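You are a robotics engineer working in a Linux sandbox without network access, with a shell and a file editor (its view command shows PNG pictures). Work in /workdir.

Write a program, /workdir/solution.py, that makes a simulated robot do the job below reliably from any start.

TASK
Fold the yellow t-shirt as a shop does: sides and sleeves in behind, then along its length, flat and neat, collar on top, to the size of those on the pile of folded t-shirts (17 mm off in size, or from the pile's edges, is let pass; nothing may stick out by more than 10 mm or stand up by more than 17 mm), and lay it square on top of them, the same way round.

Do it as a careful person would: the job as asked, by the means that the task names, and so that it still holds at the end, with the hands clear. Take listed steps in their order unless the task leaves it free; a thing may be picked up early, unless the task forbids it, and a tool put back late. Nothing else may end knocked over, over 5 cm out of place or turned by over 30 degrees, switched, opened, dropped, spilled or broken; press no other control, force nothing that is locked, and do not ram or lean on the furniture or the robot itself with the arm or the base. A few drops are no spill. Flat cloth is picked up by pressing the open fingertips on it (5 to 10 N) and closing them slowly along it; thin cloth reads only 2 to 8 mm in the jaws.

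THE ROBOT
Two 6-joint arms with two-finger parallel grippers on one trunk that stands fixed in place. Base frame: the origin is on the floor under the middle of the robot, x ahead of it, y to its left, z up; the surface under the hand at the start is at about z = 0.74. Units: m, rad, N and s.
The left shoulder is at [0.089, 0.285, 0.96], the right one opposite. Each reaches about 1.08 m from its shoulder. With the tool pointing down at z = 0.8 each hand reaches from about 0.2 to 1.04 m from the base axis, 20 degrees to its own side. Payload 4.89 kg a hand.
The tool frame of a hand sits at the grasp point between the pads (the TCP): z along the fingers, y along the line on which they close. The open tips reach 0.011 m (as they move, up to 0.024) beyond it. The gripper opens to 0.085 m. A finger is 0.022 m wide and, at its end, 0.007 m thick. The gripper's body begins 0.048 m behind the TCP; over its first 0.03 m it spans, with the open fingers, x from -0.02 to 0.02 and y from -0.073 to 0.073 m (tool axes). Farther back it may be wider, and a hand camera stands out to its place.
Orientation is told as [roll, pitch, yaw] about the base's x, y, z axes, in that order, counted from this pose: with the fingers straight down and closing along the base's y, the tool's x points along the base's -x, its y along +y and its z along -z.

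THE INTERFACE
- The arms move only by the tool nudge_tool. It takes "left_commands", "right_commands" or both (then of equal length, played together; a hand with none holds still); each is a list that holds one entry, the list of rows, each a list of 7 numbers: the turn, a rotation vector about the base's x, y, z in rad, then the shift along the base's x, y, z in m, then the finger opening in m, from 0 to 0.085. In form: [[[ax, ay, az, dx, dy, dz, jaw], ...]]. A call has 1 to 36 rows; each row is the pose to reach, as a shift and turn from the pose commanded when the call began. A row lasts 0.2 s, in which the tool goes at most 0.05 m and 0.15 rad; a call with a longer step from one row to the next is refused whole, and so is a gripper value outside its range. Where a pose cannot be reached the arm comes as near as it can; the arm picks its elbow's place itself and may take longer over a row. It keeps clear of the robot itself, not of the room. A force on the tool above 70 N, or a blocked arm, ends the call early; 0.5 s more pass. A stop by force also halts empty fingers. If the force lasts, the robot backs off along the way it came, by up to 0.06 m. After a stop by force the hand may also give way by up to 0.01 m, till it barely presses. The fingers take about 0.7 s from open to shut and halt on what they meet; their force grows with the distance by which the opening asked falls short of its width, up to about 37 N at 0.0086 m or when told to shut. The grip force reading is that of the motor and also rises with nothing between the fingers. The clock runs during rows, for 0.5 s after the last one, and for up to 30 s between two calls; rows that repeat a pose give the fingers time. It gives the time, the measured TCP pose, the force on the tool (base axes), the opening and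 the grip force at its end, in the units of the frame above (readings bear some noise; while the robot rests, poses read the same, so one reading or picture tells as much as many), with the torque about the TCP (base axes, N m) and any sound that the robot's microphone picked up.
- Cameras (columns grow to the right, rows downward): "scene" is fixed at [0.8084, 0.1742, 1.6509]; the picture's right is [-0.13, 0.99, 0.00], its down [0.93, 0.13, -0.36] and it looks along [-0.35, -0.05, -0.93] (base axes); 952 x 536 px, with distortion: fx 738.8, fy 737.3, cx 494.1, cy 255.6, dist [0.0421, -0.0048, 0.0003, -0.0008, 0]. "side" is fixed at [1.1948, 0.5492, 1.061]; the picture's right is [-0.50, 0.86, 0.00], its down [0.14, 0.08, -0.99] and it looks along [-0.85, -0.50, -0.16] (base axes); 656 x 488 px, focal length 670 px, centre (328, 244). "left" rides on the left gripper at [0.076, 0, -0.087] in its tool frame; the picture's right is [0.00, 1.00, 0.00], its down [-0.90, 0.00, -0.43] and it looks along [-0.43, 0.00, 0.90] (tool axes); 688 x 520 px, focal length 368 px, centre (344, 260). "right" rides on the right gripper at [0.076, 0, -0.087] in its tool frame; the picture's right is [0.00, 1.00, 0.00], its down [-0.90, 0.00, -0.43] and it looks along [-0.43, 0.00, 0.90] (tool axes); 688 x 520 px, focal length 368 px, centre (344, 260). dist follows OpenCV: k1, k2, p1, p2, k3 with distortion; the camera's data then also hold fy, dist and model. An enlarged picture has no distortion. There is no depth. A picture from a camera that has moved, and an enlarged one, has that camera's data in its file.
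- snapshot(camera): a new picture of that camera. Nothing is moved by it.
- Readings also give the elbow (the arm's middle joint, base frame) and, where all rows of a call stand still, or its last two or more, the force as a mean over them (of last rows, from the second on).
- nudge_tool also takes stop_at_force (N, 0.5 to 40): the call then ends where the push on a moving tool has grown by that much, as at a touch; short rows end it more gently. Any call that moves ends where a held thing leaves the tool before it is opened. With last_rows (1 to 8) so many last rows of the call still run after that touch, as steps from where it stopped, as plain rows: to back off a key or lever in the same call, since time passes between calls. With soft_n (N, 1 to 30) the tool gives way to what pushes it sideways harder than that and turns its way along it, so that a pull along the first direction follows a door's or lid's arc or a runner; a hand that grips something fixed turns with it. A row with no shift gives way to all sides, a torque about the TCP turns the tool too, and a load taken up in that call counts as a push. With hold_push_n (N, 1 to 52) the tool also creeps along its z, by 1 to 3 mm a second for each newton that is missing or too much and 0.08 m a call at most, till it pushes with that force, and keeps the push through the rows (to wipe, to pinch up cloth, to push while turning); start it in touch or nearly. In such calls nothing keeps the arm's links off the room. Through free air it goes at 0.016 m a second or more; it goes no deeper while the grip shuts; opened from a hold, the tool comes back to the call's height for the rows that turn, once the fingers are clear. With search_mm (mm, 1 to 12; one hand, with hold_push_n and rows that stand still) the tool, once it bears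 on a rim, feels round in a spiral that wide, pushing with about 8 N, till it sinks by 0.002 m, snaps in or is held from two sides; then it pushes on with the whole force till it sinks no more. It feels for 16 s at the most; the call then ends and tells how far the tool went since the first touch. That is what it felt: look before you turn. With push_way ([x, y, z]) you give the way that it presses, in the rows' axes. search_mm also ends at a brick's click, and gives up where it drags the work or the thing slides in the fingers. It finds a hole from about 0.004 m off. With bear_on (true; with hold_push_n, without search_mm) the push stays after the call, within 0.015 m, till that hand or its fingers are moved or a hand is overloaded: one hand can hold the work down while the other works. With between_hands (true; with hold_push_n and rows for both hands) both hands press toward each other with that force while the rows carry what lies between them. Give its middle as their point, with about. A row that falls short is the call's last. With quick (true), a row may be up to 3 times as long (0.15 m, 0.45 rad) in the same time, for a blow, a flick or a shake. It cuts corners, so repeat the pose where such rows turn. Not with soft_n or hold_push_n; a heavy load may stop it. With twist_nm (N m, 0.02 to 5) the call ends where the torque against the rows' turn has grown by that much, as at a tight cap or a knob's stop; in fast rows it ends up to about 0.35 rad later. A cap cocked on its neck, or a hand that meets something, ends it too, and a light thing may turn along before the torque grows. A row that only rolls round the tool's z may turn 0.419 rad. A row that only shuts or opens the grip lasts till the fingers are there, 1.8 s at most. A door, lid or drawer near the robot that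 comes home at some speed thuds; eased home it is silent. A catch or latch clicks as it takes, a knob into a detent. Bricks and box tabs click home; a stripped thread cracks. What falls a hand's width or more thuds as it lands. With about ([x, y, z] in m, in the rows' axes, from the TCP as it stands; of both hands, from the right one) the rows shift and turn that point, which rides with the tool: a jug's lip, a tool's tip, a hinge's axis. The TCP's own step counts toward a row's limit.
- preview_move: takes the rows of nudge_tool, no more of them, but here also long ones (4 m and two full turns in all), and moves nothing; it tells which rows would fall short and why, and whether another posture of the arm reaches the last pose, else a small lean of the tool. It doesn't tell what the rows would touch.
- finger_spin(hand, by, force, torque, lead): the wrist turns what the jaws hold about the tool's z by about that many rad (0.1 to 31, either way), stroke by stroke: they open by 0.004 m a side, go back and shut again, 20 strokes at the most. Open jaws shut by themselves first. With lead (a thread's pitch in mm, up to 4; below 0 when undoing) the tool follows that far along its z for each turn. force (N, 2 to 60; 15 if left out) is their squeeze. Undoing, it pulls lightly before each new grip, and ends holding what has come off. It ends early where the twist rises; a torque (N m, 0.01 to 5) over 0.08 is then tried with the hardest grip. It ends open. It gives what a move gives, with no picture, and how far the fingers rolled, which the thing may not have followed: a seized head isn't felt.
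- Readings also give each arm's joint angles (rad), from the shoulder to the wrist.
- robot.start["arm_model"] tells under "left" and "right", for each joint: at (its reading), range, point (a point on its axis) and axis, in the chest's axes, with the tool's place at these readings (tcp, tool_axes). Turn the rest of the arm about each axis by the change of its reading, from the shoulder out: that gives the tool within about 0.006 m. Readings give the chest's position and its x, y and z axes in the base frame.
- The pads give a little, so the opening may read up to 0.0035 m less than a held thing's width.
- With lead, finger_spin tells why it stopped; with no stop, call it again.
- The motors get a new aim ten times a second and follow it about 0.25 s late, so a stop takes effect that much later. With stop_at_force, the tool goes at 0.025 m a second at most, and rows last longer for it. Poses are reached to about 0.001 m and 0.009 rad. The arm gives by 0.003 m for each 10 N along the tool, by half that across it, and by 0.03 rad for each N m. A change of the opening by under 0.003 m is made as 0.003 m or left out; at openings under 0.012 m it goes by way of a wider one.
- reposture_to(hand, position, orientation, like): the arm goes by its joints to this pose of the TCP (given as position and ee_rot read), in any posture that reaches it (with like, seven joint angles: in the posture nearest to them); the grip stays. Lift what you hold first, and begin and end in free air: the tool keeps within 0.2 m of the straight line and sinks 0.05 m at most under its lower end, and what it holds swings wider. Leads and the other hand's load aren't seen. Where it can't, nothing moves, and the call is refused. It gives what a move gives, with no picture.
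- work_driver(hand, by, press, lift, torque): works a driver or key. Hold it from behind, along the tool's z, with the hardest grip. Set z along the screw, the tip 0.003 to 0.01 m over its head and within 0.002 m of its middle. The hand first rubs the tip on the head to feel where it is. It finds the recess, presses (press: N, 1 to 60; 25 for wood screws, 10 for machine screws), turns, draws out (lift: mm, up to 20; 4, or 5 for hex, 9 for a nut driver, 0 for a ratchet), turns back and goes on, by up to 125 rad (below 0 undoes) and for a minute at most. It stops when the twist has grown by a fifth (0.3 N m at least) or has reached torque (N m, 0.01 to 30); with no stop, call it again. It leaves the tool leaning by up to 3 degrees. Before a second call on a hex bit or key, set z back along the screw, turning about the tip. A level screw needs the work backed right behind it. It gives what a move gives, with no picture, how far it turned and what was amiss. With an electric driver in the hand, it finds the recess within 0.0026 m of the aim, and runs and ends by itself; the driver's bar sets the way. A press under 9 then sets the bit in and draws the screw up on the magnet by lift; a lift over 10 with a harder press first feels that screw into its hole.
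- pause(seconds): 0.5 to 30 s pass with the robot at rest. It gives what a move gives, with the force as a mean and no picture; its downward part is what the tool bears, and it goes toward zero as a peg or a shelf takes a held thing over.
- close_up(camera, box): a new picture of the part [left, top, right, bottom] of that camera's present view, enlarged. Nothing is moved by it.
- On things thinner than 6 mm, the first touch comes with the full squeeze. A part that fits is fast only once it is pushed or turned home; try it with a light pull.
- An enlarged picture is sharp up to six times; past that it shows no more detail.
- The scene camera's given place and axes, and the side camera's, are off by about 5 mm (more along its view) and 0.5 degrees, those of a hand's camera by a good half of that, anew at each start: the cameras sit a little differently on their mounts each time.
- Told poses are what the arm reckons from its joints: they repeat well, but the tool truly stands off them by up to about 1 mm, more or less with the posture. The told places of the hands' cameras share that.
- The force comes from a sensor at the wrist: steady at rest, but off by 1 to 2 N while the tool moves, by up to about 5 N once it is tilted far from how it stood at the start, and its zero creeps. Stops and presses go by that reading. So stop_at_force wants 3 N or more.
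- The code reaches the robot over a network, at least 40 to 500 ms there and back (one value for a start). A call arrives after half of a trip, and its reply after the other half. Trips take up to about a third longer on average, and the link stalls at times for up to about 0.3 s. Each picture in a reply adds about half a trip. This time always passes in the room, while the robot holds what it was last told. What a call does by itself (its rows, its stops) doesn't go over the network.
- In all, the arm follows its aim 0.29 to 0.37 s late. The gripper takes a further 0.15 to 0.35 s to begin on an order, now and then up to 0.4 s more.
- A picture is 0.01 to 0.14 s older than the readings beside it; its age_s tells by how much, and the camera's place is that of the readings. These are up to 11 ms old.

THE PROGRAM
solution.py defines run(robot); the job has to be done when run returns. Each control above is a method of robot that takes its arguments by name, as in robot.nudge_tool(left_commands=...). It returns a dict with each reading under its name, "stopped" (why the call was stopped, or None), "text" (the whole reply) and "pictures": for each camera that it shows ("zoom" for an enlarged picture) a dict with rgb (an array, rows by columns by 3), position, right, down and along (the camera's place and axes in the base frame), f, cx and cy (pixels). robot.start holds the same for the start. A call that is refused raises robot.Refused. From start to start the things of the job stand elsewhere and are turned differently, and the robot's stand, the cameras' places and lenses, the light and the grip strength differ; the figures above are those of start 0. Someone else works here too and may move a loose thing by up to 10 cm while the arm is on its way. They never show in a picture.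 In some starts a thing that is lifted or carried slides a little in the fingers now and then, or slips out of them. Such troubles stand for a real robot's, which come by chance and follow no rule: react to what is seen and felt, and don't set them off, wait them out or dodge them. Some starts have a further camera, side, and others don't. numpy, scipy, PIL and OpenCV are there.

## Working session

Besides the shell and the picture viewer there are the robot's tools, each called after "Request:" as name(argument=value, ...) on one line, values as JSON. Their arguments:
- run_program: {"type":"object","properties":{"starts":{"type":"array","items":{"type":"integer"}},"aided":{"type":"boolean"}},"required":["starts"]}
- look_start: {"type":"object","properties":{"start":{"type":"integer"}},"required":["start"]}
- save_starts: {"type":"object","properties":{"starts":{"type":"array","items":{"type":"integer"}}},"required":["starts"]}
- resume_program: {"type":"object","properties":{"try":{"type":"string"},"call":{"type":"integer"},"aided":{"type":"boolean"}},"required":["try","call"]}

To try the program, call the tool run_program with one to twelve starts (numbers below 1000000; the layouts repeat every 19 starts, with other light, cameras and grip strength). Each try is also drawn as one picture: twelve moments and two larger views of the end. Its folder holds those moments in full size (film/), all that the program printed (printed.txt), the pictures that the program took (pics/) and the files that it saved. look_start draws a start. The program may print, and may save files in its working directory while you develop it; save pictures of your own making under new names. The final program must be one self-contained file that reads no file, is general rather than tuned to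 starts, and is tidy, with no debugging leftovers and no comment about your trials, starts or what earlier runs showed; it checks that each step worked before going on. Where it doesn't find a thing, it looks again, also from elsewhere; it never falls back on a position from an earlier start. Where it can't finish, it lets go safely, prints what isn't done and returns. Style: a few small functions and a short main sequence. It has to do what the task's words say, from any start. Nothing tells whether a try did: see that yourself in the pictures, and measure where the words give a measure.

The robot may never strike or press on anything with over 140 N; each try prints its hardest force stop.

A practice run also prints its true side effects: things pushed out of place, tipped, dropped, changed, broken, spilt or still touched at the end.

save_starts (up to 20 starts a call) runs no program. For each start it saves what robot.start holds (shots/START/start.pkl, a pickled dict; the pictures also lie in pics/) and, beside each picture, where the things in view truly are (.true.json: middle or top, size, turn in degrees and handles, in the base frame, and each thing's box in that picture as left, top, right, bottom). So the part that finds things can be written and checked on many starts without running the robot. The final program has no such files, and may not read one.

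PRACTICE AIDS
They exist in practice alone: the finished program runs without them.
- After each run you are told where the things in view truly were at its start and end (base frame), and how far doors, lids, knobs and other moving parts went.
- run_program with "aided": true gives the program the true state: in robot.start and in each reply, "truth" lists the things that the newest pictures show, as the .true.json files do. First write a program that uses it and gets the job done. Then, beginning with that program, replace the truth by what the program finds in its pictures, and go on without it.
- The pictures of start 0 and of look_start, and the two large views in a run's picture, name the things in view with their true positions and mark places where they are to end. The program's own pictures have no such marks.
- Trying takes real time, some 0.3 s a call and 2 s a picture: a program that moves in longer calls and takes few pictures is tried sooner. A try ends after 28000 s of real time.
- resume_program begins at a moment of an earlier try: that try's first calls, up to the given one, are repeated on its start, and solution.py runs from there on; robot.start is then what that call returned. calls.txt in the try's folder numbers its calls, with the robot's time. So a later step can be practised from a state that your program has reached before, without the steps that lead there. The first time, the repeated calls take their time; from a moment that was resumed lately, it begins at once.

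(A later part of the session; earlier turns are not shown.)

```bash
cd /workdir; sed -n 520,1010p main.py
```

```text
        return -np.where(np.abs(outline.imag - 0.06 * side) < 0.03, outline.real, -1).max()

    def place(self, local, side=1):
        return self.neck + self.up * mirrored(local, side)

    def edge_near(self, place):
        return self.points[np.abs(self.points - place).argmin()]

    def corners(self):
        """The outline's corners as (place, outward normal, merit); sharp and hemmed ones count most."""
        bulge = dot(2 * self.points - np.roll(self.points, 25) - np.roll(self.points, -25), self.normals)
        merit = bulge + np.minimum(0.13, 1.6 * maximum_filter1d(self.stitched, 41, mode="wrap"))
        found = (bulge > 0.008) & (bulge == maximum_filter1d(bulge, 41, mode="wrap"))
        return list(zip(self.points[found], self.normals[found], merit[found]))


class Box:
    """The box round something folded; its own places count up (real) and sideways (imaginary) from its centre."""

    def __init__(self, patch, up):
        for slack in (0.6, 0.4, 0.3):
            slants = [np.angle(patch.normals / (up * edge)) for edge in (1j, -1j, -1)]
            facing = [np.abs(slant) < max(slack, np.sort(np.abs(slant))[20]) for slant in slants]
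            up = up * np.exp(1j * np.dot([0.4, 0.4, 0.2], [slant[chosen].mean() for slant, chosen in zip(slants, facing)]))
        points = patch.points / up
        left, right, bottom = np.median(points.imag[facing[0]]), np.median(points.imag[facing[1]]), np.median(points.real[facing[2]])
        self.up, top = up, points.real.max()
        self.centre = self.up * complex(top + bottom, left + right) / 2
        self.length, self.width, self.patch = top - bottom, left - right, patch
        self.outline = (patch.points - self.centre) / self.up

    def place(self, local):
        return self.centre + self.up * local

    def distance(self, places):
        local = (places - self.centre) / self.up
        return np.hypot(np.maximum(0, np.abs(local.real) - self.length / 2), np.maximum(0, np.abs(local.imag) - self.width / 2))

    def edge_toward(self, direction, start=0j):
        """Where a ray from one of its own places leaves the outline."""
        seen = (self.outline - start) / direction
        return self.patch.points[np.where(np.abs(seen.imag) < 0.004, seen.real, -1).argmax()]

    def sticks_out(self):
        """How far anything stands out from the run of the sides or of the lower end."""
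        steps = []
        for way, half in ((1j, self.length / 2), (-1j, self.length / 2), (-1, self.width / 2)):
            seen = self.outline / way
            edge = seen.real[(seen.real > 0) & (np.abs(seen.imag) < 0.75 * half)]
            steps.append(seen.real.max() - np.percentile(np.r_[edge, 0], 35))
        return max(steps)


class Bundle(Box):
    """The folded shirt in a view from above; its collar is at the end that lies farthest from the print."""

    def __init__(self, view, grid, patch):
        printed = find_print(view, grid, patch)
        self.face_up = printed is not None
        super().__init__(patch, min(patch.axis * 1j ** np.arange(4), key=lambda up: dot(printed - patch.centre, up)) if self.face_up else patch.axis)

    def shows_collar(self):
        """Whether the upper end of the outline has the collar's two tips, about level, and the notch between them."""
        left, notch, right = (self.length / 2 - np.where(np.abs(self.outline.imag - across) < reach, self.outline.real, -1).max()
                              for across, reach in ((0.055, 0.03), (0, 0.005), (-0.055, 0.03)))
        return max(left, right) < 0.022 and 0.004 < notch < 0.04


# ---------------------------------------------------------------- looking about

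SHADED_RIM = 0.006  # the rounded rim of a folded shirt is too dark to show its colour


def rest_pose(arms, hand):
    """A pose beside the table from which the hand is out of the way."""
    table = arms.table
    choices = [pose(BASE[hand] + 0.42 * np.exp(1j * a), 0.32, a, jaw=AJAR) for a in SIDE[hand] * np.arange(-0.6, 0.7, 0.1)]
    wall = [TABLE_DEPTH - (table.local(plane(posture(hand, q)[2])).imag + RADII).max() for q in choices]
    return choices[max(k for k, room in enumerate(wall) if room >= min(0.06, max(wall)))]


def detours(start, goals, rest):
    """Ways for both hands from start to goals, from plain ones to ever more devious ones."""
    yield {h: [start[h], goals[h]] for h in HANDS}
    for h in HANDS:
        yield {h: [start[h], goals[h]], OTHER[h]: [start[OTHER[h]], start[OTHER[h]], goals[OTHER[h]]]}
    yield {h: [start[h], rest[h], goals[h]] for h in HANDS}
    yield {h: [moved(start[h], 0.12 + 0j), moved(goals[h], 0.06 + 0j), goals[h]] for h in HANDS}
    chance = np.random.default_rng(0)
    for _ in range(150):
        way = {}
        for h in HANDS:
            aside = [moved(q, 0.08 * (unit(plane(q) - plane(ends[OTHER[h]])) + complex(*chance.normal(size=2))), chance.uniform(0, 0.12))
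                     for q, ends in ((start[h], start), (goals[h], goals))]
            way[h] = [aside[0], (*aside, rest[h])[chance.integers(3)], aside[1], goals[h]]
        yield way


def free_way(arms, goals, height=0.2, supposed=None):
    """The room on a good way of empty hands to poses, from where they are or are supposed to be, and that way.

    A hand that has no goal goes to rest.
    """
    rest = {h: rest_pose(arms, h) for h in HANDS}
    start, goals = {**rest, **supposed} if supposed else arms.aim, {**rest, **goals}
    raised = {h: moved(start[h], rise=max(0.0, min(height, goals[h][2]) - start[h][2])) for h in HANDS}
    narrow = {h: moved(goals[h], jaw=min(goals[h][6], max(AJAR, raised[h][6]))) for h in HANDS}
    enough = min(0.035, *(arms.room({h: [ends[h]] for h in HANDS}, ends) for ends in (start, goals))) - 0.005
    best, doubts = (-np.inf, None), 0
    for way in detours(raised, narrow, rest):
        room = arms.room(way, start)
        if not supposed and enough < room < 0.04 and not arms.can_follow(way):
            room, doubts = 0.005, doubts + 1
        elif room > enough:
            return room, joined(way, {h: [goals[h]] for h in HANDS})
        best = max(best, (room, joined(way, {h: [goals[h]] for h in HANDS})), key=lambda tried: tried[0])
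        if doubts > 5:
            break
    return best


def travel(arms, goals, height=0.2):
    try:
        arms.move(free_way(arms, goals, height)[1])
    except Setback:
        arms.move(free_way(arms, goals, height)[1])


def can_do(arms, paths):
    """Whether the hands can get to the paths, follow them and get away from their ends."""
    ends = {h: moved(p[-1], rise=CLEAR) for h, p in paths.items()}
    room, way = free_way(arms, {h: moved(p[0], rise=0.11) for h, p in paths.items()})
    return (min(room, free_way(arms, {}, supposed=ends)[0]) > SCANT_ROOM - 0.003
            and arms.can_follow(joined(way, {h: [*p, ends[h]] for h, p in paths.items()})))


def nearest_hand(place):
    return min(HANDS, key=lambda h: abs(place - BASE[h]))


def survey(arms, leans):
    """Pictures from above the free end of the table, looking along it."""
    table, pictures = arms.table, []
    for lean in leans:
        travel(arms, {"right": pose(table.place(0.22 + 0.28j), 0.40, np.angle(table.along), lean * table.along, OPEN)})
        pictures.append(arms.picture("right"))
    return pictures


def look_down_on(arms, place, aside=0.0):
    """A picture of a place, from as nearly above it as the nearer hand can get."""
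    hand = nearest_hand(place)
    leans, turns = np.array(list(product(np.arange(-0.19, 0.9, 0.02), (0, 0.3, -0.3, 0.6, -0.6)))).T
    ways, tips = unit(place - BASE[hand]) * np.exp(1j * turns), (0.076 - 0.1115j + 0.46j * np.exp(0.19j)) * np.exp(1j * leans)
    poses = pose(place + (tips.real + 1j * aside) * ways, tips.imag, np.angle(ways), leans * ways, OPEN)
    room = clearances({hand: poses, OTHER[hand]: np.tile(rest_pose(arms, OTHER[hand]), (len(poses), 1))}, arms.table)
    stretch = np.maximum(0, posture(hand, poses)[0] - ARM_SPAN + 0.02)
    travel(arms, {hand: poses[np.argmin(leans + np.abs(turns) + 100 * (np.maximum(0, 0.035 - room) + stretch))]})
    return arms.picture(hand)


def look_back(arms):
    """A picture of the table's near end, for which the right hand swings its fingers toward the robot."""
    arms.play(timed(arms.aim, {"right": [arms.aim["right"] + pose(-0.09 + 0j, 0.016, 0.0, -0.35 + 0j)]}))
    return arms.picture("right")


def see_yellow(arms, height):
    """The view, its grid and the yellow patch in it; a small patch is looked at from above it."""
    grid = arms.table.place(np.add.outer(np.arange(1.0, -0.1, -0.001), 1j * np.arange(-0.08, 0.72, 0.001)))
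    for leans in ((-0.35, 0.2), (-0.6, 0.0, 0.55)):
        pictures = survey(arms, leans)
        patch = largest_patch(is_yellow(top_view(pictures, grid, height)), grid)
        if patch and patch.area > 0.01:
            if patch.area < 0.06:
                pictures.append(look_down_on(arms, patch.centre))
            view = top_view(pictures, grid, height)
            return view, grid, largest_patch(is_yellow(view), grid)
    raise Unable("the yellow t-shirt is not to be seen")


def see_shirt(arms, before=None):
    return Shirt(*see_yellow(arms, 0.003), before)


def see_bundle(arms):
    return Bundle(*see_yellow(arms, 0.018))


def find_pile(arms):
    """Roughly where the pile is, with the tints of its top and of the bare table."""
    grid = arms.table.place(np.add.outer(np.arange(0.1, 1.2, 0.004), 1j * np.arange(0.02, 0.68, 0.004)))
    in_reach = np.minimum(*(np.abs(grid - BASE[h]) for h in HANDS)) < 1.08
    for lean in (0.55, 0.3, 0.75, 0.0):
        view = top_view(survey(arms, [lean]), grid, 0.03)
        tint, seen = tints(view), view.any(2) & in_reach
        bare = median(tint[seen])
        coloured = seen & (np.abs(tint - bare) > 0.25) & ~is_yellow(view)
        patch = largest_patch(cv2.morphologyEx(coloured.astype(np.uint8), cv2.MORPH_OPEN, np.ones((7, 7))), grid)
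        if patch and patch.area > 0.02:
            return patch.centre, median(tint[patch.filled]), bare
    raise Unable("the pile is not to be seen")


def see_pile(arms):
    """The box round the pile's top shirt, its collar up, and the height at which two views of its top agree."""
    centre, colour, bare = find_pile(arms)
    pictures = [look_down_on(arms, centre, aside) for aside in (-0.05, 0.05)]
    grid = centre + np.add.outer(np.arange(-0.22, 0.22, 0.001), 1j * np.arange(-0.22, 0.22, 0.001))
    middle = grid[150:-150, 150:-150]
    height = min(np.arange(0.01, 0.13, 0.002),
                 key=lambda h: np.abs(np.subtract(*(tints(top_view([p], middle, h)) for p in pictures))).mean())
    view = top_view(pictures, grid, height - 0.002)
    alike, light = np.abs(tints(view) - colour) < 0.5 * abs(bare - colour), view.sum(2)
    patch = alike.any() and largest_patch(alike & (light > 0.55 * np.median(light[alike])), grid)
    if not patch or patch.area < 0.02:
        raise Setback("the pile is not where it was")
    notch = {up: np.abs(patch.points - patch.centre - up * dot(patch.points - patch.centre, up).max()).min() for up in (patch.axis, -patch.axis)}
    pile = Box(patch, max(notch, key=notch.get))
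    pile.length, pile.width, pile.height = pile.length + 2 * SHADED_RIM, pile.width + 2 * SHADED_RIM, height
    return pile


# ---------------------------------------------------------------- gripping

def fingertip_shortfall(opening):
    return FINGERTIP - np.interp(opening, [0, 0.02, 0.04, 0.06, 0.085], [0.0245, 0.0247, 0.023, 0.0193, 0.011])


def strain(hand, places, easy):
    """A cost that grows as places get hard to reach."""
    distance = np.abs(places - BASE[hand])
    return (np.maximum(0, distance - easy) / 0.12) ** 2 + 400 * np.maximum(0, distance - 1.01) + 30 * np.maximum(0, 0.27 - distance)


def ranked(arms, options):
    """Of options (cost, paths, ...), those that seem to have room, with their full costs and the cheapest first."""
    rest = {h: [rest_pose(arms, h)] for h in HANDS}
    paths = [{**rest, **option[1]} for option in options]
    stages = [{h: np.reshape([p[h][round(t * (len(p[h]) - 1))] for p in paths], (-1, 7)) for h in HANDS} for t in (1, 0, 0.7, 0.35)]
    room = rooms([*stages, {h: moved(stages[0][h], rise=CLEAR) for h in HANDS}], arms.table)
    kept = np.flatnonzero(room > SCANT_ROOM)
    if not len(kept):
        return []
    costs = 250 * np.maximum(0, AMPLE_ROOM - room[kept]) + [options[k][0] for k in kept]
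    effort = sum(np.max([strain(h, plane(stage[h][kept]), 0.7) + 0.05 * np.abs(posture(h, stage[h][kept])[1]) for stage in stages], 0) for h in HANDS)
    return [(costs[i], *options[kept[i]][1:]) for i in np.argsort(costs + effort)]


def easiest(arms, options):
    """The easiest of the options that can be carried out, if any; a hand without a path rests."""
    rest = {h: rest_pose(arms, h) for h in HANDS}
    for option in ranked(arms, options)[:40]:
        above = {h: moved(p[0], rise=0.11) for h, p in option[1].items()}
        if arms.room({h: p + [moved(p[-1], rise=CLEAR)] for h, p in option[1].items()}, {**rest, **above}) > SCANT_ROOM and can_do(arms, option[1]):
            return option
    return None


def edge_grips(hand, edge, outward, bite, tilt=0j, gap=0.009, slant=0.05):
    """Poses with one open finger just outside an edge of the cloth and one, a little higher, pressing on it.

    Far out the hand leans along its pads, for which it may have to turn a little against the edge.
    """
    opening = bite + gap
    for twist in (0, 0.25, -0.25, 0.5, -0.5):
        closing = outward * np.exp(1j * twist)
        place = edge - (bite - opening / 2) * closing
        pads = 1j * closing * np.sign(dot(1j * closing, place - BASE[hand]))
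        q = within_reach(hand, pose(place, 0.0, np.angle(pads), pads * dot(tilt, pads) - slant * closing, opening), pads)[0]
        if length(q[4:6]) < 0.7 and posture(hand, q)[0] <= ARM_SPAN:
            q[2] = 0.009 * abs(tool_frames(q)[1][0, 2, 0]) + (slant - 0.05) * opening / 2 - fingertip_shortfall(opening) - 0.0005
            grips = [np.r_[q[:3], yaw_of(hand, place, ahead), q[4:]] for ahead in (pads, -pads)]
            return sorted(grips, key=lambda grip: abs(posture(hand, grip)[1][0]))
    return []


def closing_rows(grip, outward):
    """Poses that shut the fingers along the cloth, the inner finger staying where it is."""
    closing = 1j * np.exp(1j * grip[3])
    inward = -closing * np.sign(dot(closing, outward))
    return [moved(grip, inward * (grip[6] - w) / 2, fingertip_shortfall(grip[6]) - fingertip_shortfall(w), w)
            for w in np.r_[np.linspace(grip[6], 0.013, 5)[1:], 0, 0]]


def scooping_rows(hand, edge, outward, ahead, bite):
    """Poses that shut the fingers on a thick edge, the outer one scraping the table, the inner one standing on the cloth."""
    rows = []
    for opening in np.r_[np.linspace(bite + 0.012, 0.013, 6), 0.0105, 0.009]:
        tilt = np.arcsin(0.008 / (opening + 0.007))
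        closing, fingers = space(-outward * np.cos(tilt), np.sin(tilt)), space(-outward * np.sin(tilt), -np.cos(tilt))
        tip = space(edge - bite * outward, 0.006) + fingertip_shortfall(opening) * fingers - opening / 2 * closing
        rows.append(pose(plane(tip), tip[2], yaw_of(hand, edge, ahead), -tilt * outward, opening * (opening > 0.012)))
    pads = ahead * np.sign(dot(ahead, edge - BASE[hand]))
    lean = length(within_reach(hand, rows, pads) - rows).max()
    return [q + pose(0j, 0.009 * np.sin(lean), 0.0, lean * pads) for q in rows]


def pinch(arms, grips, closing):
    """Presses the open fingertips on the cloth, shuts them and makes sure that they hold it."""
    travel(arms, {h: moved(q, rise=0.11) for h, q in grips.items()})
    arms.move({h: [moved(q, rise=0.008), q] for h, q in grips.items()}, speed=[0.035, 0.005])
    arms.play(closing)
    if not all(arms.holds(h) for h in grips):
        raise Setback("a pinch came up empty")


def let_go(arms, away):
    """Opens the hands and draws them off the cloth."""
    arms.play({h: [moved(arms.pose[h], rise=0.01 * abs(tool_frames(arms.pose[h])[1][0, 2, 1]), jaw=AJAR)] for h in away})
    ways = [{h: [moved(arms.aim[h], part * shift, 0.008), moved(arms.aim[h], part * shift, rise) * [1, 1, 1, 1, lean, lean, 1]]
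             for h, shift in away.items()} for part, lean, rise in product((1, 0.5, 0, -0.5), (1, 0.5, 0), (0.09, CLEAR + 0.008))]
    arms.move(max(ways, key=lambda way: min(SCANT_ROOM, arms.room(way))), speed=[0.02, 0.04])


def put_down(arms):
    """Lowers whatever the hands may hold over the table and lets it go."""
    shut = [h for h in HANDS if arms.pose[h][6] < 0.01]
    high = [h for h in shut if arms.pose[h][2] > 0.1 and arms.holds(h)]
    if high:
        middle = np.mean([arms.table.local(plane(arms.pose[h])) for h in high])
        shift = arms.table.place(complex(*np.clip([middle.real, middle.imag], 0.15, 0.35))) - arms.table.place(middle)
        with suppress(Setback):
            arms.move({h: [moved(arms.aim[h], shift), moved(arms.aim[h], shift, 0.06 - arms.aim[h][2])] for h in high})
    if shut:
        with suppress(Setback):
            let_go(arms, {h: 0j for h in shut})


@contextmanager
def recovering(arms):
    """Ends a step that meets a setback with the cloth put down."""
    try:
        yield
    except Setback as setback:
        print("Setback:", setback)
        put_down(arms)


def resting(hand, place, pads, level, opening):
    """The pose in which both open fingertips rest on a level, leaning along their pads as far as it takes."""
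    q = within_reach(hand, pose(place, level + 0.02, yaw_of(hand, place, pads), jaw=opening), pads * np.sign(dot(pads, place - BASE[hand])))[0]
    q[2] = level + np.abs(tool_frames(q)[1][0, 2]) @ [0.011, 0.007 + opening / 2, -fingertip_shortfall(opening)]
    return q


def shovel(arms, places, heights, way, opening, speeds):
    """Moves both open fingertips, pointing a given way, through heights over places."""
    options = []
    for hand, lean, ahead in product(HANDS, (0.55, 0.8, 0.3), (-way, way)):
        tips = np.add(heights, 0.011 * np.sin(lean) - fingertip_shortfall(opening) * np.cos(lean))
        path = list(pose(places, tips, np.unwrap(yaw_of(hand, places, ahead)), lean * way, opening))
        options.append((3 * abs(lean - 0.6) + 2 * (ahead == way) + 20 * length(within_reach(hand, path) - path).max(), {hand: path}))
    plan = easiest(arms, options)
    if not plan:
        raise Setback("a spot to push on is out of reach")
    (hand, path), = plan[1].items()
    travel(arms, {hand: moved(path[0], rise=0.11)})
    arms.move({hand: path}, [0.03, *speeds])
    lift_off(arms, hand)


def plan_press(arms, place, goal, along, level, turn=0.0, opening=0.08):
    """The easiest path, if any, for open fingertips in a row about along a direction to go from a place to a goal and to turn."""
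    stations = [(place + t * (goal - place), t * turn) for t in np.linspace(0, 1, 3 + int(abs(turn) / 0.3))]
    options = []
    for hand, twist in product(HANDS, np.arange(8) * np.pi / 4):
        path = [resting(hand, spot, 1j * along * np.exp(1j * (twist + angle)), level, opening) for spot, angle in stations]
        if np.abs(np.diff(np.array(path)[:, 3])).max() < 1:
            options.append((abs(np.sin(twist)) + 3 * length(np.array(path)[:, 4:6]).max(), {hand: path}))
    return easiest(arms, options)


def press(arms, plan, force):
    """Lowers the fingertips to the start of their path, or till they bear on something; gives the hand and the rest of the path."""
    if not plan:
        raise Setback("a spot to press on is out of reach")
    (hand, path), = plan[1].items()
    travel(arms, {hand: moved(path[0], rise=0.06)}, path[0][2] + 0.06)
    arms.move({hand: [moved(path[0], rise=0.025), path[0]]}, [0.02, 0.005], stop_at_force=force)
    return hand, [moved(q, rise=arms.aim[hand][2] - path[0][2]) for q in path[1:]]


def lift_off(arms, hand):
    """Lifts the open fingertips; the robot may stop them on the way, taking what they rested on for a lost load."""
    with suppress(Setback):
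        arms.move({hand: [moved(arms.aim[hand], rise=0.08)]}, 0.02)


def pat(arms, place, along, level):
    """Presses cloth flat with the open fingertips."""
    lift_off(arms, press(arms, plan_press(arms, place, place, along, level, opening=0.05), 5)[0])


def slide(arms, plan, force=4):
    """Slides something flat along under the open fingertips."""
    hand, path = press(arms, plan, 3)
    pushing = dict(hold_push_n=force, push_way=[0, 0, -1])
    if force > 5:
        arms.play({hand: [arms.aim[hand]] * 6}, **pushing)
        path = [moved(q, rise=arms.aim[hand][2] - path[0][2]) for q in path]
    arms.move({hand: path}, 0.025, **pushing)
    lift_off(arms, hand)


# ---------------------------------------------------------------- spreading the shirt out

def lay_choices(table, pile, hold):
    """Costs, ends, directions and lines of the hands for dragging a hanging shirt out flat, the best first."""
    ends = table.place(np.add.outer(np.arange(0.0, 0.6, 0.02), 1j * np.arange(0.05, 0.6, 0.02))).reshape(-1, 1)
    across = np.exp(1j * np.radians(np.arange(15, 166, 5)))
    if hold.body is None:
        across, forward = np.r_[across, across], np.r_[1j * across, -1j * across]
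    else:
        forward = 1j * across * np.sign(dot(1j * hold.across, hold.body))
    cost = (np.angle(across / hold.across) / 1.5) ** 2 + (np.angle(across / 1j) / 1.2) ** 4 + 0 * ends.real
    for h in HANDS:
        end = ends + SIDE[h] * hold.half * across
        begin = end - (hold.drop + 0.05) * forward
        cost += strain(h, end, 0.88) + 0.5 * strain(h, begin, 0.8) + 2 * strain(h, end - hold.drop * forward, 0.82)
        cost += (np.maximum(0, np.maximum(table.local(begin).imag, table.local(end).imag) - 0.54 + 0.15 * hold.splay) / 0.03) ** 2
        cost += (np.maximum(0, 0.27 - begin.real) / 0.03) ** 2
        cost += 2 * hold.splay * (np.clip(np.abs(end + 0.14 * forward - BASE[h]) - 0.88, 0, 0.15) / 0.05) ** 2
        for spot in hold.next_grips:
            cost += np.minimum(1.5, strain(h, ends + spot.real * forward + SIDE[h] * spot.imag * across, 0.86))
    free = table.local(pile.patch.points).real.min() - 0.01
    for corner, side in product(hold.footprint, (1, -1)):
        spot = table.local(ends + forward * mirrored(corner, side))
        for margin in (spot.real, spot.imag, TABLE_DEPTH - 0.1 - spot.imag, free - spot.real):
            cost += (np.maximum(0, 0.04 - margin) / 0.025) ** 2
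    i, j = np.unravel_index(np.argsort(cost, axis=None)[:1200], cost.shape)
    return cost[i, j], ends[i, 0], forward[j], across[j]


def lay_paths(plan, grips, half):
    """Paths that lift the gripped cloth, and that drag it out along the table."""
    lift, drag, forward, across = {}, {}, plan.forward, plan.turned
    middle, begin = np.mean([plane(q) for q in grips.values()]), plan.end - (plan.drop + 0.05) * forward
    for h, q in grips.items():
        yaw = q[3] + np.angle(across / plan.across)
        if plan.splay:
            yaw += np.angle((np.exp(1j * yaw) / forward) ** 2) / 2
        finish, tilt = plan.end + SIDE[h] * half * across, -SIDE[h] * plan.tilt * across
        top = pose(begin + SIDE[h] * half * across, plan.drop + 0.04, yaw, -SIDE[h] * max(plan.tilt, 0.7 * plan.splay) * across)
        lift[h] = [moved(q, rise=0.05, jaw=0)]
        for t in (0.25, 0.5, 0.75, 1):
            place = middle + t * (begin - middle) + SIDE[h] * half * plan.across * (across / plan.across) ** t
            lift[h].append(lift[h][0] + t * (top - lift[h][0]))
            lift[h][-1][..., :3] = space(place, 0.05 + (plan.drop - 0.01) * t ** 0.6)
        splay = plan.splay * SIDE[h] * np.sign(dot(across, 1j * forward))
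        trailing = -forward * np.exp(1j * splay)
        drag[h] = [moved(top, 0.02 * forward, -0.04), pose(finish - 0.09 * forward, 0.08, yaw + 0.7 * splay, tilt + 0.3 * trailing),
                   pose(finish, 0.012, yaw + splay, tilt + 0.55 * trailing)]
    return lift, drag


def lay_ways(arms, pile, edge, hold, extra_tilt):
    """Ways that seem to have room for the hands to take their edges (place, outward normal) and lay the shirt out by them."""
    line = edge["left"][0] - edge["right"][0]
    plan = SimpleNamespace(across=unit(line), outwards={h: edge[h][1] for h in HANDS}, **hold)
    plan.body = -sum(plan.outwards.values()) if plan.splay else None
    plan.tilt, plan.near = np.clip(3 * (0.15 - abs(line) / 2), 0, 0.25) + extra_tilt, min(plan.half, abs(line) / 2)
    options = [dict(zip(HANDS, grips)) for grips in product(*(edge_grips(h, *edge[h], plan.bite, -SIDE[h] * plan.tilt * plan.across) for h in HANDS))]
    options = [grips for grips in options if clearance(grips, arms.table) > SCANT_ROOM]
    costs, *choices = lay_choices(arms.table, pile, plan) if options else [None]
    for plan.grips in options:
        plan.end, plan.forward, plan.turned = choices
        lift, drag = lay_paths(plan, plan.grips, plan.near)[0], lay_paths(plan, plan.grips, plan.half)[1]
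        room = rooms([{h: (lift[h] + drag[h])[k] for h in HANDS} for k in (-1, 4, 2, -2)], arms.table)
        for k in np.flatnonzero(room > AMPLE_ROOM)[:150:11]:
            plan.end, plan.forward, plan.turned = (choice[k] for choice in choices)
            yield SimpleNamespace(cost=costs[k] + 5 * extra_tilt + sum(strain(h, edge[h][0], 0.88) for h in HANDS), **vars(plan))


def plan_lay(arms, pile, edges, hold):
    """The cheapest safe way, if any, to lay the shirt out by two edges."""
    plans = [plan for pair, tilt in product((edges, edges[::-1]), (0.0, 0.3)) for plan in lay_ways(arms, pile, dict(zip(HANDS, pair)), hold, tilt)]
    for plan in sorted(plans, key=lambda plan: plan.cost):
        (lift, drag), (_, taut_drag) = (lay_paths(plan, plan.grips, half) for half in (plan.near, plan.half))
        ways = [{h: [plan.grips[h], *lift[h], *path[h]] for h in HANDS} for path in (drag, taut_drag)]
        if all(arms.room(way, plan.grips) > AMPLE_ROOM - 0.004 for way in ways) and can_do(arms, ways[0]):
            return plan
    return None


def lay_out(arms, plan):
    """Takes the shirt in both hands, pulls it taut and drags it out flat."""
    def half_apart():
        return abs(plane(arms.pose["left"]) - plane(arms.pose["right"])) / 2

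    pinch(arms, plan.grips, {h: closing_rows(plan.grips[h], plan.outwards[h]) for h in HANDS})
```

```bash
cd /workdir; sed -n 1010,1555p main.py
```

```text
    pinch(arms, plan.grips, {h: closing_rows(plan.grips[h], plan.outwards[h]) for h in HANDS})
    held = dict(arms.pose)
    taut = hindered = False
    try:
        arms.move(lay_paths(plan, held, min(plan.half, half_apart()))[0])
        if plan.half > half_apart() + 0.003:
            taut = arms.move({h: path[-1:] for h, path in lay_paths(plan, held, plan.half)[0].items()}, stop_at_force=3)
    except FallingShort:
        hindered = True
    drag = lay_paths(plan, held, min(plan.half, half_apart() - 0.008 * taut))[1]
    arms.move({h: path[hindered:] for h, path in drag.items()})
    let_go(arms, {h: -0.035 * unit(plane(drag[h][-1][4:6])) for h in HANDS})


def by_shoulders(shirt, half):
    """A hold on the shoulders, as far out as they lie flat, for a lay that turns the shirt over."""
    line, out, edges = np.array([z for _, z in HALF_OUTLINE[3:8]]), np.arange(half, 0.135, -0.005), []
    for side in (1, -1):
        spots = shirt.place(np.interp(out, line.imag, line.real) + 1j * out, side)
        misses = [max(0.011, abs(shirt.edge_near(spot) - spot)) for spot in spots]
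        edges.append((shirt.edge_near(spots[np.argmin(misses)]), shirt.up * np.exp(0.53j * side)))
    return edges, dict(half=half + 0.005, drop=0.35, bite=0.028, splay=0.53,
                       footprint=[z + 0.085 for z in (0.05j, CUFF_TOP, HEM_CORNER)] + [-0.375 + 0.08j] * int(shirt.face_up),
                       next_grips=[0.05 + 0.07j, -0.33 + 0.07j] if shirt.face_up else [])


def by_corners(shirt, skip):
    """A hold on two good corners that lie far apart."""
    pairs = sorted(combinations(shirt.corners(), 2), key=lambda ab: -abs(ab[0][0] - ab[1][0]) - ab[0][2] - ab[1][2])
    edges = [corner[:2] for corner in pairs[skip % len(pairs)]]
    return edges, dict(half=0.24, drop=0.34, bite=0.026, splay=0.0, footprint=[0.24j, -0.33 + 0.12j], next_grips=[])


def turn_shoulder_out(arms, shirt):
    """Flips a shoulder that lies turned over back out; gives the shirt as it then lies."""
    for level in (0.005, 0.003):
        side = max((1, -1), key=shirt.dent)
        if shirt.face_up or shirt.patch.area < 0.125 or not 0.018 < shirt.dent(side) < 0.06:
            break
        edge, outward = shirt.edge_near(shirt.place(-0.04 + 0.075j, side)), shirt.up * np.exp(0.3j * side)
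        with recovering(arms):
            shovel(arms, edge + outward * np.array([-0.065, -0.02, 0.03]), [level, level, 0.03], outward, 0.05, [0.015, 0.015])
        shirt = see_shirt(arms)
    return shirt


def better_place(arms, pile, shirt, edges, hold):
    """The cost, place and turn that would make the shirt easiest to take by a hold."""
    options = []
    for goal, turn in product(arms.table.place(np.array([0.22 + 0.22j, 0.26 + 0.28j])), np.radians(np.arange(-150, 181, 30))):
        spin = np.exp(1j * turn)
        outline = arms.table.local(goal + (shirt.points - shirt.centre) * spin)
        plan = plan_lay(arms, pile, [(goal + (edge - shirt.centre) * spin, outward * spin) for edge, outward in edges], hold)
        if plan and min(outline.real.min(), outline.imag.min()) > -0.03:
            options.append((plan.cost + 10 + 3 * abs(turn), goal, turn))
    return min(options, key=lambda option: option[0], default=(np.inf, None, None))


def spread(arms, pile):
    """Lays the shirt out again and again till it lies flat on its face."""
    stuck = misses = 0
    for _ in range(16):
        with recovering(arms):
            shirt = turn_shoulder_out(arms, see_shirt(arms))
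            if not shirt.face_up and shirt.unevenness() < 2.5:
                if shirt.unevenness() < 1 + 0.15 * misses:
                    return shirt
                misses += 1
            if shirt.match > 145 and stuck < 2:
                edges, hold = by_shoulders(shirt, (0.175, 0.16, 0.19)[misses % 3])
            else:
                edges, hold = by_corners(shirt, stuck // 2)
            plan = plan_lay(arms, pile, edges, hold)
            cost, stuck = plan.cost if plan else np.inf, stuck + 1
            movable = cost > 15 and shirt.patch.area < 0.05 or not plan and stuck > 3
            other, goal, turn = better_place(arms, pile, shirt, edges, hold) if movable else (cost, None, None)
            if other < cost:
                slide(arms, plan_press(arms, shirt.centre, goal, shirt.up, 0.0, turn))
            elif plan:
                lay_out(arms, plan)
                stuck = 0
    raise Unable("the t-shirt does not come to lie flat")


# ---------------------------------------------------------------- folding

# The side creases lie this far inside the pile's width at the shoulders and at the hem; the last fold takes up some length.
SHOULDER_INSET, HEM_INSET, FOLD_ALLOWANCE = 0.002, 0.024, 0.023
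SHOULDER_SPOT = -0.016 + 0.074j
TOW_SLIP = 0.012  # a towed shirt stays this far behind the hands
EASY, HOPELESS = 6.5, 16  # costs of a fold


def across_crease(place, crease, square):
    """Where a place lands when it is folded over a crease that runs square to a direction."""
    return place - 2 * dot(place - crease, square) * square


def fold_path(held, edge, outward, goal, landing, arch, lean):
    """The arc on which a held edge is turned onto its goal, the fingers leaning back to the crease, and their way off it."""
    square = unit(edge - goal)
    radius = dot(plane(held) - (edge + goal) / 2, square)
    path = []
    for t in np.linspace(0, 1, 9)[1:]:
        step = moved(held, -radius * (1 - np.cos(np.pi * t)) * square, arch * radius * np.sin(np.pi * t) + landing * t ** 0.5, 0.0)
        turn = 2 * t * np.angle(square / outward)
        step[3] += turn
        step[4:6] += space(lean * t * outward * np.exp(1j * turn))[:2]
        path.append(step)
    return path + [moved(path[-1], -0.0175 * square ** 2 / outward, 0.008)]


def fold_options(edges, landing, arch, bite, leans, spin=1, offset=0j):
    """Options for folding one or two edges (place, outward normal, goal) over, after towing each place z to spin * z + offset."""
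    def ways(hand, edge, outward, goal, inward):
        for tilt in (0, 0.25, 0.45, 0.65):
            for grip in edge_grips(hand, edge, outward, bite, tilt * inward):
                shut = closing_rows(grip, outward)[-1]
                towed = pose(spin * plane(shut) + offset, shut[2], shut[3] + np.angle(spin), spin * plane(shut[4:6]))
                towing = [moved(q, rise=0.01) for q in (shut, towed) if offset]
                for lean in leans:
                    swept = 3 * bite * max(0.0, -lean) * outward  # fingers that lean ahead sweep the edge on as they leave
                    arc = fold_path(towed, spin * edge + offset, spin * outward, spin * (goal + swept) + offset, landing, arch, lean)
                    yield 3 * tilt ** 2 + 4 * (0.65 - lean), [grip, *towing, *arc]

    options = []
    for hands in permutations(HANDS, len(edges)):
        held = dict(zip(hands, edges))
        across = unit(held["left"][0] - held["right"][0]) if len(edges) == 2 else None
        twisted = (np.angle((across or 1j) / 1j) / 1.3) ** 4
        for way in product(*(ways(h, *held[h], -SIDE[h] * across if across else unit(BASE[h] - held[h][0])) for h in hands)):
            costs, paths = zip(*way)
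            options.append((sum(costs) + twisted, dict(zip(hands, paths)), held))
    return options


def side_folds(edges, *towing):
    return fold_options(edges, 0.016, 0.8, 0.018, (0.65, 0.3, 0.0, -0.3), *towing)


def length_folds(table, pile, collar, up, shoulders=(SHOULDER_SPOT, np.conj(SHOULDER_SPOT))):
    """Options for folding a strip by its shoulders, to the pile's length; they count from its collar."""
    edges = [(collar + up * z, up, collar + up * across_crease(z, -pile.length - FOLD_ALLOWANCE, 1)) for z in shoulders]
    grips, _, goals = table.local(np.array(edges)).T
    overhang = -min(0, goals.real.min(), goals.imag.min())
    if overhang > 0.065 or grips.imag.min() < 0.005:
        return []
    return [(cost + 50 * overhang, *rest) for cost, *rest in fold_options(edges, 0.025, 0.5, 0.036, (0.65, 0.4, 0.15, -0.1, -0.35))]


def folding_cost(arms, pile, collar, up, misses=0.01 * np.array([0, 1, -1, 1j, -1j])):
    """What the length fold of a strip would cost on average, were its collar to miss a place by small amounts."""
    plans = [ranked(arms, length_folds(arms.table, pile, collar + miss * up, up * np.exp(5j * miss.imag))) for miss in misses]
    return np.mean([options[0][0] if options else HOPELESS for options in plans])


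def better_shifts(arms, pile, collar, up, shifts, limit):
    """Of shifts (cost, spin, offset) of the shirt, those that bring the cost of its length fold under a limit, the best first."""
    def cost(shift, *misses):
        return shift[0] + folding_cost(arms, pile, shift[1] * collar + shift[2], shift[1] * up, *misses)

    rated = [(cost(shift), *shift[1:]) for shift in sorted(shifts, key=lambda shift: cost(shift, [0j]))[:14]]
    return [shift[1:] for shift in sorted(rated, key=lambda shift: shift[0]) if shift[0] < limit]


def fold(arms, plan):
    if not plan:
        raise Setback("a fold is out of reach")
    _, paths, held = plan
    pinch(arms, {h: path[0] for h, path in paths.items()}, {h: closing_rows(path[0], held[h][1]) for h, path in paths.items()})
    arms.move({h: path[1:-1] for h, path in paths.items()}, speed=0.04)
    let_go(arms, {h: 2 * plane(path[-1] - path[-2]) for h, path in paths.items()})


def loose_edges(shirt, side, crease, square, corner):
    """The cuff and the hem's corner of one side, as far as they still lie beyond the crease, with where they belong."""
    def edge_at(place):
        k = np.abs(shirt.points - place).argmin()
        facing = shirt.normals[np.arange(k - 12, k + 13) % len(shirt.points)].mean()
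        return shirt.points[k], square * np.exp(1j * np.clip(np.angle(facing / square), -0.7, 0.7))

    beyond, down = dot(shirt.points - crease, square), dot(shirt.neck - shirt.points, shirt.up)
    edges = []
    if beyond[down < 0.25].max() > 0.06:
        flat = shirt.place(0.45 * CUFF_TOP + 0.55 * CUFF_BOTTOM, side)
        cuff, outward = edge_at(flat)
        slack = np.clip(0.7 * dot(flat - cuff, square), -0.01, 0.018)
        edges.append((cuff, outward, across_crease(cuff + slack * square, crease, square)))
    tip = np.where(down > 0.33, beyond + 0.3 * down, -1).argmax()
    if beyond[tip] > 0.018:
        edges.append((*edge_at(shirt.points[tip] + 0.02 * shirt.up), across_crease(corner + 0.02 * shirt.up, crease, square)))
    return edges


def tows(arms, shirt, pile, side):
    """Spins and offsets by which a tow toward one side would bring the shirt to where its length is easier to fold."""
    staying = folding_cost(arms, pile, shirt.collar.place, shirt.up)
    if staying <= EASY:
        return []
    middle, shifts = shirt.collar.place - 0.2 * shirt.up, []
    for distance, slant, twist in product(np.arange(0.03, 0.22, 0.02), (-0.2, 0, 0.3, 0.6), (0, 0.8, -0.8, 1.6, -1.6)):
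        spin = np.exp(1j * twist * distance)
        offset = middle + 1j * side * distance * shirt.up * np.exp(1j * side * slant) - spin * middle
        if pile.distance(spin * shirt.points + offset).min() > 0.015:
            shifts.append((3 * distance + 0.3 * abs(twist), spin, offset))
    return [(spin, offset + TOW_SLIP * unit(spin * middle + offset - middle))
            for spin, offset in better_shifts(arms, pile, shirt.collar.place, shirt.up, shifts, staying - 1.5)]


def plan_side_fold(arms, edges, towings):
    """A plan, if any, to fold a side in, and the spin and offset by which it first tows the shirt."""
    for spin, offset in towings:
        plan = easiest(arms, side_folds(edges, spin, offset))
        if plan:
            return plan, spin, offset
    return easiest(arms, side_folds(edges)) or easiest(arms, side_folds(edges[:1])), 1, 0j


def fold_side(arms, shirt, pile, side, half, hem, first):
    """Folds a side with its sleeve onto the back, half a width from the spine; gives the shirt and its hem's middle."""
    corner = shirt.hem_corners[side]
    for attempt in range(4):
        up = unit(shirt.collar.place - hem)
        crease = shirt.collar.place + up * (-0.026 + 1j * side * half)
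        square = 1j * side * unit(crease - hem - 1j * side * up * (pile.width / 2 - HEM_INSET))
        edges = loose_edges(shirt, side, crease + 0.004 * square, square, corner)
        if not edges:
            break
        plan, spin, offset = plan_side_fold(arms, edges, tows(arms, shirt, pile, side) if first and not attempt and len(edges) == 2 else [])
        with recovering(arms):
            fold(arms, plan)
            shirt.neck, shirt.up = spin * shirt.neck + offset, spin * shirt.up
        far_corner, shirt = shirt.hem_corners[-side], see_shirt(arms, shirt)
        if shirt.collar.match < 0.2:
            raise Setback("the t-shirt has shifted")
        if first:
            hem, corner = (shirt.hem_corners[-side] + spin * (z - far_corner) for z in (hem, corner))
    return shirt, hem


def fold_sides(arms, shirt, pile):
    """Folds both sides in to the pile's width, first the one at the table's front; gives the strip that is left."""
    side, half = -np.sign(dot(1j * shirt.up, arms.table.back)), pile.width / 2 - SHOULDER_INSET
    shirt, hem = fold_side(arms, shirt, pile, side, half, sum(shirt.hem_corners.values()) / 2, True)
    outline = (shirt.points - shirt.collar.place) / unit(shirt.collar.place - hem)
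    half += np.clip((half - (side * outline.imag)[np.abs(outline.real + 0.15) < 0.05].max()) / 2, -0.008, 0.008)
    shirt, hem = fold_side(arms, shirt, pile, -side, half, hem, False)
    strip = Box(shirt.patch, unit(shirt.collar.place - hem))
    if abs(strip.width - pile.width + 0.004) > 0.02 or strip.sticks_out() > 0.025:
        raise Setback("the sides do not lie folded in")
    return strip


def fold_or_move(arms, strip, pile):
    """Folds the strip's collar end over its hem, to the pile's length, or else slides it to where that can be done."""
    collar = fit_collar(strip.patch, strip.place(strip.length / 2), strip.up).place
    shoulders = [(strip.edge_toward(1, 1j * side * SHOULDER_SPOT.imag) - collar) / strip.up for side in (1, -1)]
    plan = easiest(arms, length_folds(arms.table, pile, collar, strip.up, shoulders))
    if not plan:
        offsets = arms.table.place(np.add.outer(np.arange(0.2, 0.43, 0.02), 1j * np.arange(0.09, 0.37, 0.03))).ravel() - strip.centre
        shifts = [(10 * abs(offset), 1, offset) for offset in offsets[np.abs(offsets) > 0.015] if pile.distance(strip.patch.points + offset).min() > 0.02]
        for _, offset in better_shifts(arms, pile, collar, strip.up, shifts, HOPELESS)[:1]:
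            return slide(arms, plan_press(arms, strip.centre, strip.centre + offset + 0.008 * unit(offset), strip.up, 0.0))
    return fold(arms, plan)


def is_folded(bundle, pile):
    return (bundle.face_up and bundle.sticks_out() < 0.025
            and abs(bundle.length - pile.length) < 0.04 and abs(bundle.width - pile.width) < 0.03)


def flaws(bundle, pile, slack=0.0):
    """What is amiss with the fold, given some slack for what towing and patting will still smooth out."""
    found = {"does not show its front and collar": not (bundle.face_up and bundle.shows_collar()),
             "is not of the pile's size": max(abs(bundle.length + slack - pile.length), abs(bundle.width - pile.width)) > SIZE_LIMIT,
             "has a part that sticks out": bundle.sticks_out() > STICK_OUT_LIMIT + slack,
             "has a part that stands up": bundle.stands_up > STAND_UP_LIMIT + 2 * slack}
    return [flaw for flaw, is_so in found.items() if is_so]


def look_over(arms, place, up, base):
    """The bundle near a place and on a base level, with its highest spot and how far that stands up."""
    pictures = [look_down_on(arms, place, aside) for aside in (-0.05, 0.05)]
    grid = place + up * np.add.outer(np.arange(0.2, -0.2, -0.001), 1j * np.arange(0.2, -0.2, -0.001))
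    view = top_view(pictures, grid, base + 0.017)
    patch = largest_patch(is_yellow(view), grid)
    if not patch or patch.area < 0.02:
        raise Setback("the t-shirt is not where it should be")
    bundle = Bundle(view, grid, patch)
    inner = cv2.erode(patch.filled.astype(np.uint8), np.ones((21, 21))) > 0
    heights = relief(pictures, grid, base + np.arange(0.0, 0.065, 0.0015))[inner]
    bundle.peak, bundle.stands_up = grid[inner][heights.argmax()], heights.max() - np.median(heights)
    return bundle


def fold_length(arms, strip, pile):
    """Folds the strip along its length; gives the bundle, which lies face up."""
    for _ in range(6):
        with recovering(arms):
            fold_or_move(arms, strip, pile)
        bundle = see_bundle(arms)
        if is_folded(bundle, pile):
            return look_over(arms, bundle.centre, bundle.up, 0.0)
        strip = Box(bundle.patch, strip.up)
        if strip.length < 0.38:
            break
    raise Setback("the collar end does not fold over")


def make_bundle(arms, pile):
    """Spreads the shirt out and folds it, keeping the hands off the pile."""
    arms.table.obstacle = pile
    try:
        return fold_length(arms, fold_sides(arms, spread(arms, pile), pile), pile)
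    finally:
        arms.table.obstacle = None


# ---------------------------------------------------------------- onto the pile

# The held fold's way up onto the pile: the part of the way that is still to go, and its height over the pile.
CLIMB = [(0.78, 0.046), (0.65, 0.076), (0.45, 0.094), (0.2, 0.094), (0.085, 0.071), (0.026, 0.046), (0.0, 0.024)]
BALANCE = -0.015  # the spot on the bundle by which it slides without turning


def far_side(table, pile):
    return 1j * pile.up * np.sign(dot(1j * pile.up, table.along))


def plan_tow(arms, edge, outward, end, pull, height):
    """The easiest way, if any, to take the bundle by its fold and to tow that to an end on top of the pile."""
    options = []
    for hand, ahead in product(HANDS, (1j * outward, -1j * outward)):
        closing = scooping_rows(hand, edge, outward, ahead, 0.022)
        yaw, run_up = closing[0][3] + np.angle(pull / outward), dot(end - edge, pull)
        climb = [pose(end - part * run_up * pull, height + above, yaw, -(0.1 + 0.3 * part) * pull) for part, above in CLIMB]
        path = closing + [moved(closing[-1], 0.02 * outward, 0.015)] + climb
        awry = max(length(within_reach(hand, path) - path).max(), abs(dot(plane(closing[0][4:6]), ahead)))
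        if awry < 0.3:
            options.append((5 * awry, {hand: path}, len(closing)))
    return easiest(arms, options)


def plan_shift(arms, bundle, goal, up):
    """A slide, if any, that takes the bundle to a goal and turns its collar a given way."""
    return plan_press(arms, bundle.place(BALANCE), goal + BALANCE * up, bundle.up, 0.006, np.angle(up / bundle.up))


def plan_stacking(arms, bundle, pile):
    """Where the pile has to come for a hand to tow the bundle onto it, where the bundle waits meanwhile, and its run-up."""
    def apart(a, b):
        return np.all((np.abs(dot(a - b, up)) > 0.245) | (np.abs(dot(a - b, side)) > 0.205))

    table, up, side, choices = arms.table, pile.up, far_side(arms.table, pile), []
    for nearer, forward, run_up, aside in product(np.arange(0, 0.4, 0.04), (0, 0.05, 0.1, 0.15), (0.31, 0.29, 0.27), (0, 0.09, 0.18, 0.27)):
        depot = pile.centre - nearer * side - forward * up
        start = depot + run_up * up
        wait = start - aside * (side + 0.12 * up)
        clear = apart(wait, np.linspace(pile.centre, depot)) and apart(np.linspace(wait, start), depot)
        clear = clear and np.abs(np.linspace(bundle.centre, wait) - pile.centre).min() > min(0.3, abs(bundle.centre - pile.centre) - 0.01)
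        on_table = table.local(depot).imag > min(0.13, table.local(pile.centre).imag - 0.001) and table.local(np.r_[start, wait]).imag.max() < 0.56
        reach = min(strain(h, start, 0.85) for h in HANDS)
        if clear and on_table and reach < 1.5:
            moves = 0.1 * np.count_nonzero([nearer + forward, nearer, forward, aside])
            choices.append((moves + nearer + forward + 0.2 * aside - 3 * run_up + 0.1 * reach, depot, wait, run_up))
    for _, depot, wait, run_up in sorted(choices, key=lambda choice: choice[0]):
        start, fold_end = depot + run_up * up, (0.006 - pile.length / 2) * up
        if (plan_tow(arms, start + fold_end + 0.015 * up, -up, depot + fold_end, -up, pile.height)
                and plan_shift(arms, bundle, wait, up) and plan_press(arms, wait, start, up, 0.006)):
            return depot, wait, run_up
    raise Unable("the pile is out of reach")


def draw_pile(arms, pile, depot):
    """Draws the pile nearer, pressing on it so firmly that its shirts keep together."""
    near = -0.02 * far_side(arms.table, pile)
    slide(arms, plan_press(arms, pile.centre + near, depot + near, pile.up, pile.height - 0.002), 16)


def push_back(arms, pile, home, see):
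    """Pushes the pile back to its place, the fingertips against the edge of its lowest shirt, looking anew after each push."""
    for _ in range(4):
        gap = home - pile.centre
        normal, half = max((far_side(arms.table, pile), pile.width / 2), (pile.up, pile.length / 2), key=lambda face: dot(gap, face[0]))
        if abs(gap) < 0.02 or dot(gap, normal) < 0.012:
            break
        way = normal * (1 + 1j * np.clip(np.tan(np.angle(gap / normal)), -0.35, 0.35))
        distance = dot(gap, normal)
        with recovering(arms):
            shovel(arms, pile.centre + way * (np.array([-0.04, 0, distance + 0.005, distance - 0.03]) - half), 0.002, normal, OPEN, [0.012, 0.02, 0.02])
            pile.centre += distance * way
        pile = see(pile)
    return pile


def tow(arms, bundle, pile):
    """Tows the bundle by its fold onto the pile that lies ahead of it."""
    edge = bundle.edge_toward(-1)
    end = pile.place(0.006 - bundle.length / 2)
    plan = plan_tow(arms, edge, -bundle.up, end, -pile.up, pile.height)
    if not plan:
        raise Setback("the pile is out of reach from where the t-shirt lies")
    ((hand, path),), shut = plan[1].items(), plan[2]
    pinch(arms, {hand: path[0]}, {hand: path[1:shut]})
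    arms.move({hand: path[shut:]}, 0.045)
    let_go(arms, {hand: -0.02 * pile.up})


def bring_onto(arms, pile):
    """Lines bundle and pile up within reach and tows the one onto the other; gives the pile, and whether that has worked."""
    plan = None
    for step in range(14):
        with recovering(arms):
            bundle = see_bundle(arms)
            if not pile.distance(bundle.centre):
                return pile, True
            if pile.distance(bundle.patch.points).min() > 0.005:
                pile = see_pile(arms)
            if not is_folded(bundle, pile):
                break
            if not plan or abs(np.angle(pile.up / plan[0])) > 0.2:
                plan = pile.up, *plan_stacking(arms, bundle, pile)
            (up, depot, wait, run_up), plan = plan, None
            slack, start = 0.021 + 0.002 * step, pile.place(run_up)
            drawn = abs(pile.centre - depot) < slack
            free = abs(bundle.centre - wait) < 2 * slack or pile.distance(np.linspace(bundle.centre, start)).min() > 0.135
            goal = start if drawn and free else wait
            if abs(goal - bundle.centre) + 0.1 * abs(np.angle(pile.up / bundle.up)) > slack:
                slide(arms, plan_shift(arms, bundle, goal, pile.up))
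            elif drawn:
                tow(arms, bundle, pile)
            else:
                draw_pile(arms, pile, depot)
            plan = up, depot, wait, run_up
    return pile, False


def see_stacked(arms, pile):
    return look_over(arms, pile.centre, pile.up, pile.height + 0.005)


def misfit(bundle, pile):
    """How far the bundle's corners are from the pile's, along or across it."""
    corners = np.array([1 + 1j, 1 - 1j, -1 + 1j, -1 - 1j]) / 2
    off = np.subtract(*(box.place(corners.real * box.length + 1j * corners.imag * box.width) for box in (bundle, pile))) / pile.up
    return max(np.abs(off.real).max(), np.abs(off.imag).max())


def lies_square(bundle, pile):
    """Whether the bundle lies the way the pile does and reaches to its edges all round."""
    outline = (bundle.patch.points - pile.centre) / pile.up
    ends = [dot(outline, way).max() - half for way, half in zip((1, 1j, -1, -1j), (pile.length / 2, pile.width / 2) * 2)]
    return np.abs(ends).max() < SIZE_LIMIT and abs(np.angle(bundle.up / pile.up)) < 0.14


def settle(arms, pile):
    """Pats the bundle on the pile flat and nudges it square; gives it as it then lies."""
    with recovering(arms):
        pat(arms, pile.place(0.026 - pile.length / 2), 1j * pile.up, pile.height + 0.006)
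    for step in range(8):
        bundle = see_stacked(arms, pile)
        off, turn = pile.centre - bundle.centre, np.angle(pile.up / bundle.up)
        if step > 3 and lies_square(bundle, pile) and bundle.stands_up < STAND_UP_LIMIT - 0.004:
            return bundle
        with recovering(arms):
            if misfit(bundle, pile) > 0.012 and (abs(off) > 0.008 or abs(turn) > 0.1):
                place = bundle.place(BALANCE)
                slide(arms, plan_press(arms, place, place + off + 0.005 * unit(off), bundle.up, pile.height + 0.008, 2 * turn * (abs(turn) > 0.1)))
            elif bundle.stands_up > 0.007:
                spot = (bundle.peak - bundle.centre) / bundle.up
                pat(arms, bundle.place(complex(np.clip(spot.real, -0.09, 0.075), np.clip(spot.imag, -0.07, 0.07))), pile.up, pile.height + 0.006)
            else:
                return bundle
    return see_stacked(arms, pile)


def stack(arms, place):
    """Lays the bundle square on the pile and leaves that in its place; gives the pile and what is amiss."""
    def follow(pile):
        top = see_stacked(arms, pile)
        pile.up = top.up / turn
        pile.centre = top.centre - offset * pile.up
        return pile

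    pile = see_pile(arms)
    home = place if abs(pile.centre - place) < 0.04 else pile.centre
    pile, landed = bring_onto(arms, pile)
    if not landed:
        push_back(arms, pile, home, lambda _: see_pile(arms))
        raise Setback("the folded t-shirt does not come onto the pile")
    bundle = settle(arms, pile)
    amiss = ["the t-shirt " + flaw for flaw in flaws(bundle, pile)] + ["the t-shirt does not lie square on the pile"] * (not lies_square(bundle, pile))
    offset, turn = (bundle.centre - pile.centre) / pile.up, bundle.up / pile.up
    pile = push_back(arms, pile, home, follow)
    if abs(pile.centre - home) > 0.045:
        raise Unable("the pile is not back in its place")
    return pile, amiss


def take_off(arms, pile):
    """Lifts the shirt off the pile by its chest and puts it down on the free part of the table."""
    for _ in range(3):
        with recovering(arms):
            spot = pile.place(0.03)
            hand = press(arms, plan_press(arms, spot, spot, pile.up, pile.height, opening=0.05), 7)[0]
            arms.play({hand: closing_rows(arms.aim[hand], 1j * np.exp(1j * arms.aim[hand][3]))})
            arms.move({hand: [moved(arms.aim[hand], rise=0.3)]})
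            put_down(arms)
        if pile.distance(see_bundle(arms).centre) > 0.05:
            return
    raise Unable("the t-shirt is not folded well and does not come off the pile")


# ---------------------------------------------------------------- the job

def do_job(arms):
    """Folds the shirt and stacks it, anew if that does not come out well."""
    place = None
    for chances_left in range(4, -1, -1):
        with recovering(arms):
            pile = see_pile(arms)
            place = place or pile.centre
            amiss = flaws(make_bundle(arms, pile), pile, 0.006)
            if amiss and chances_left:
                raise Setback("the fold " + " and ".join(amiss))
            pile, amiss = stack(arms, place)
            if not amiss:
                return
            if chances_left < 2:
                raise Unable("; ".join(amiss))
            take_off(arms, pile)
    raise Unable("the t-shirt does not come to lie folded on the pile")


def run(robot):
    pictures = [robot.start["pictures"][camera] for camera in ("scene", *HANDS)]
    arms = Arms(robot, Table(pictures))
    if not arms.table.is_clear:
        with recovering(arms):
            arms.table = Table([*pictures, look_back(arms)])
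    try:
        do_job(arms)
    except Unable as reason:
        print("Not done:", reason)
    with recovering(arms):
        travel(arms, {})
```

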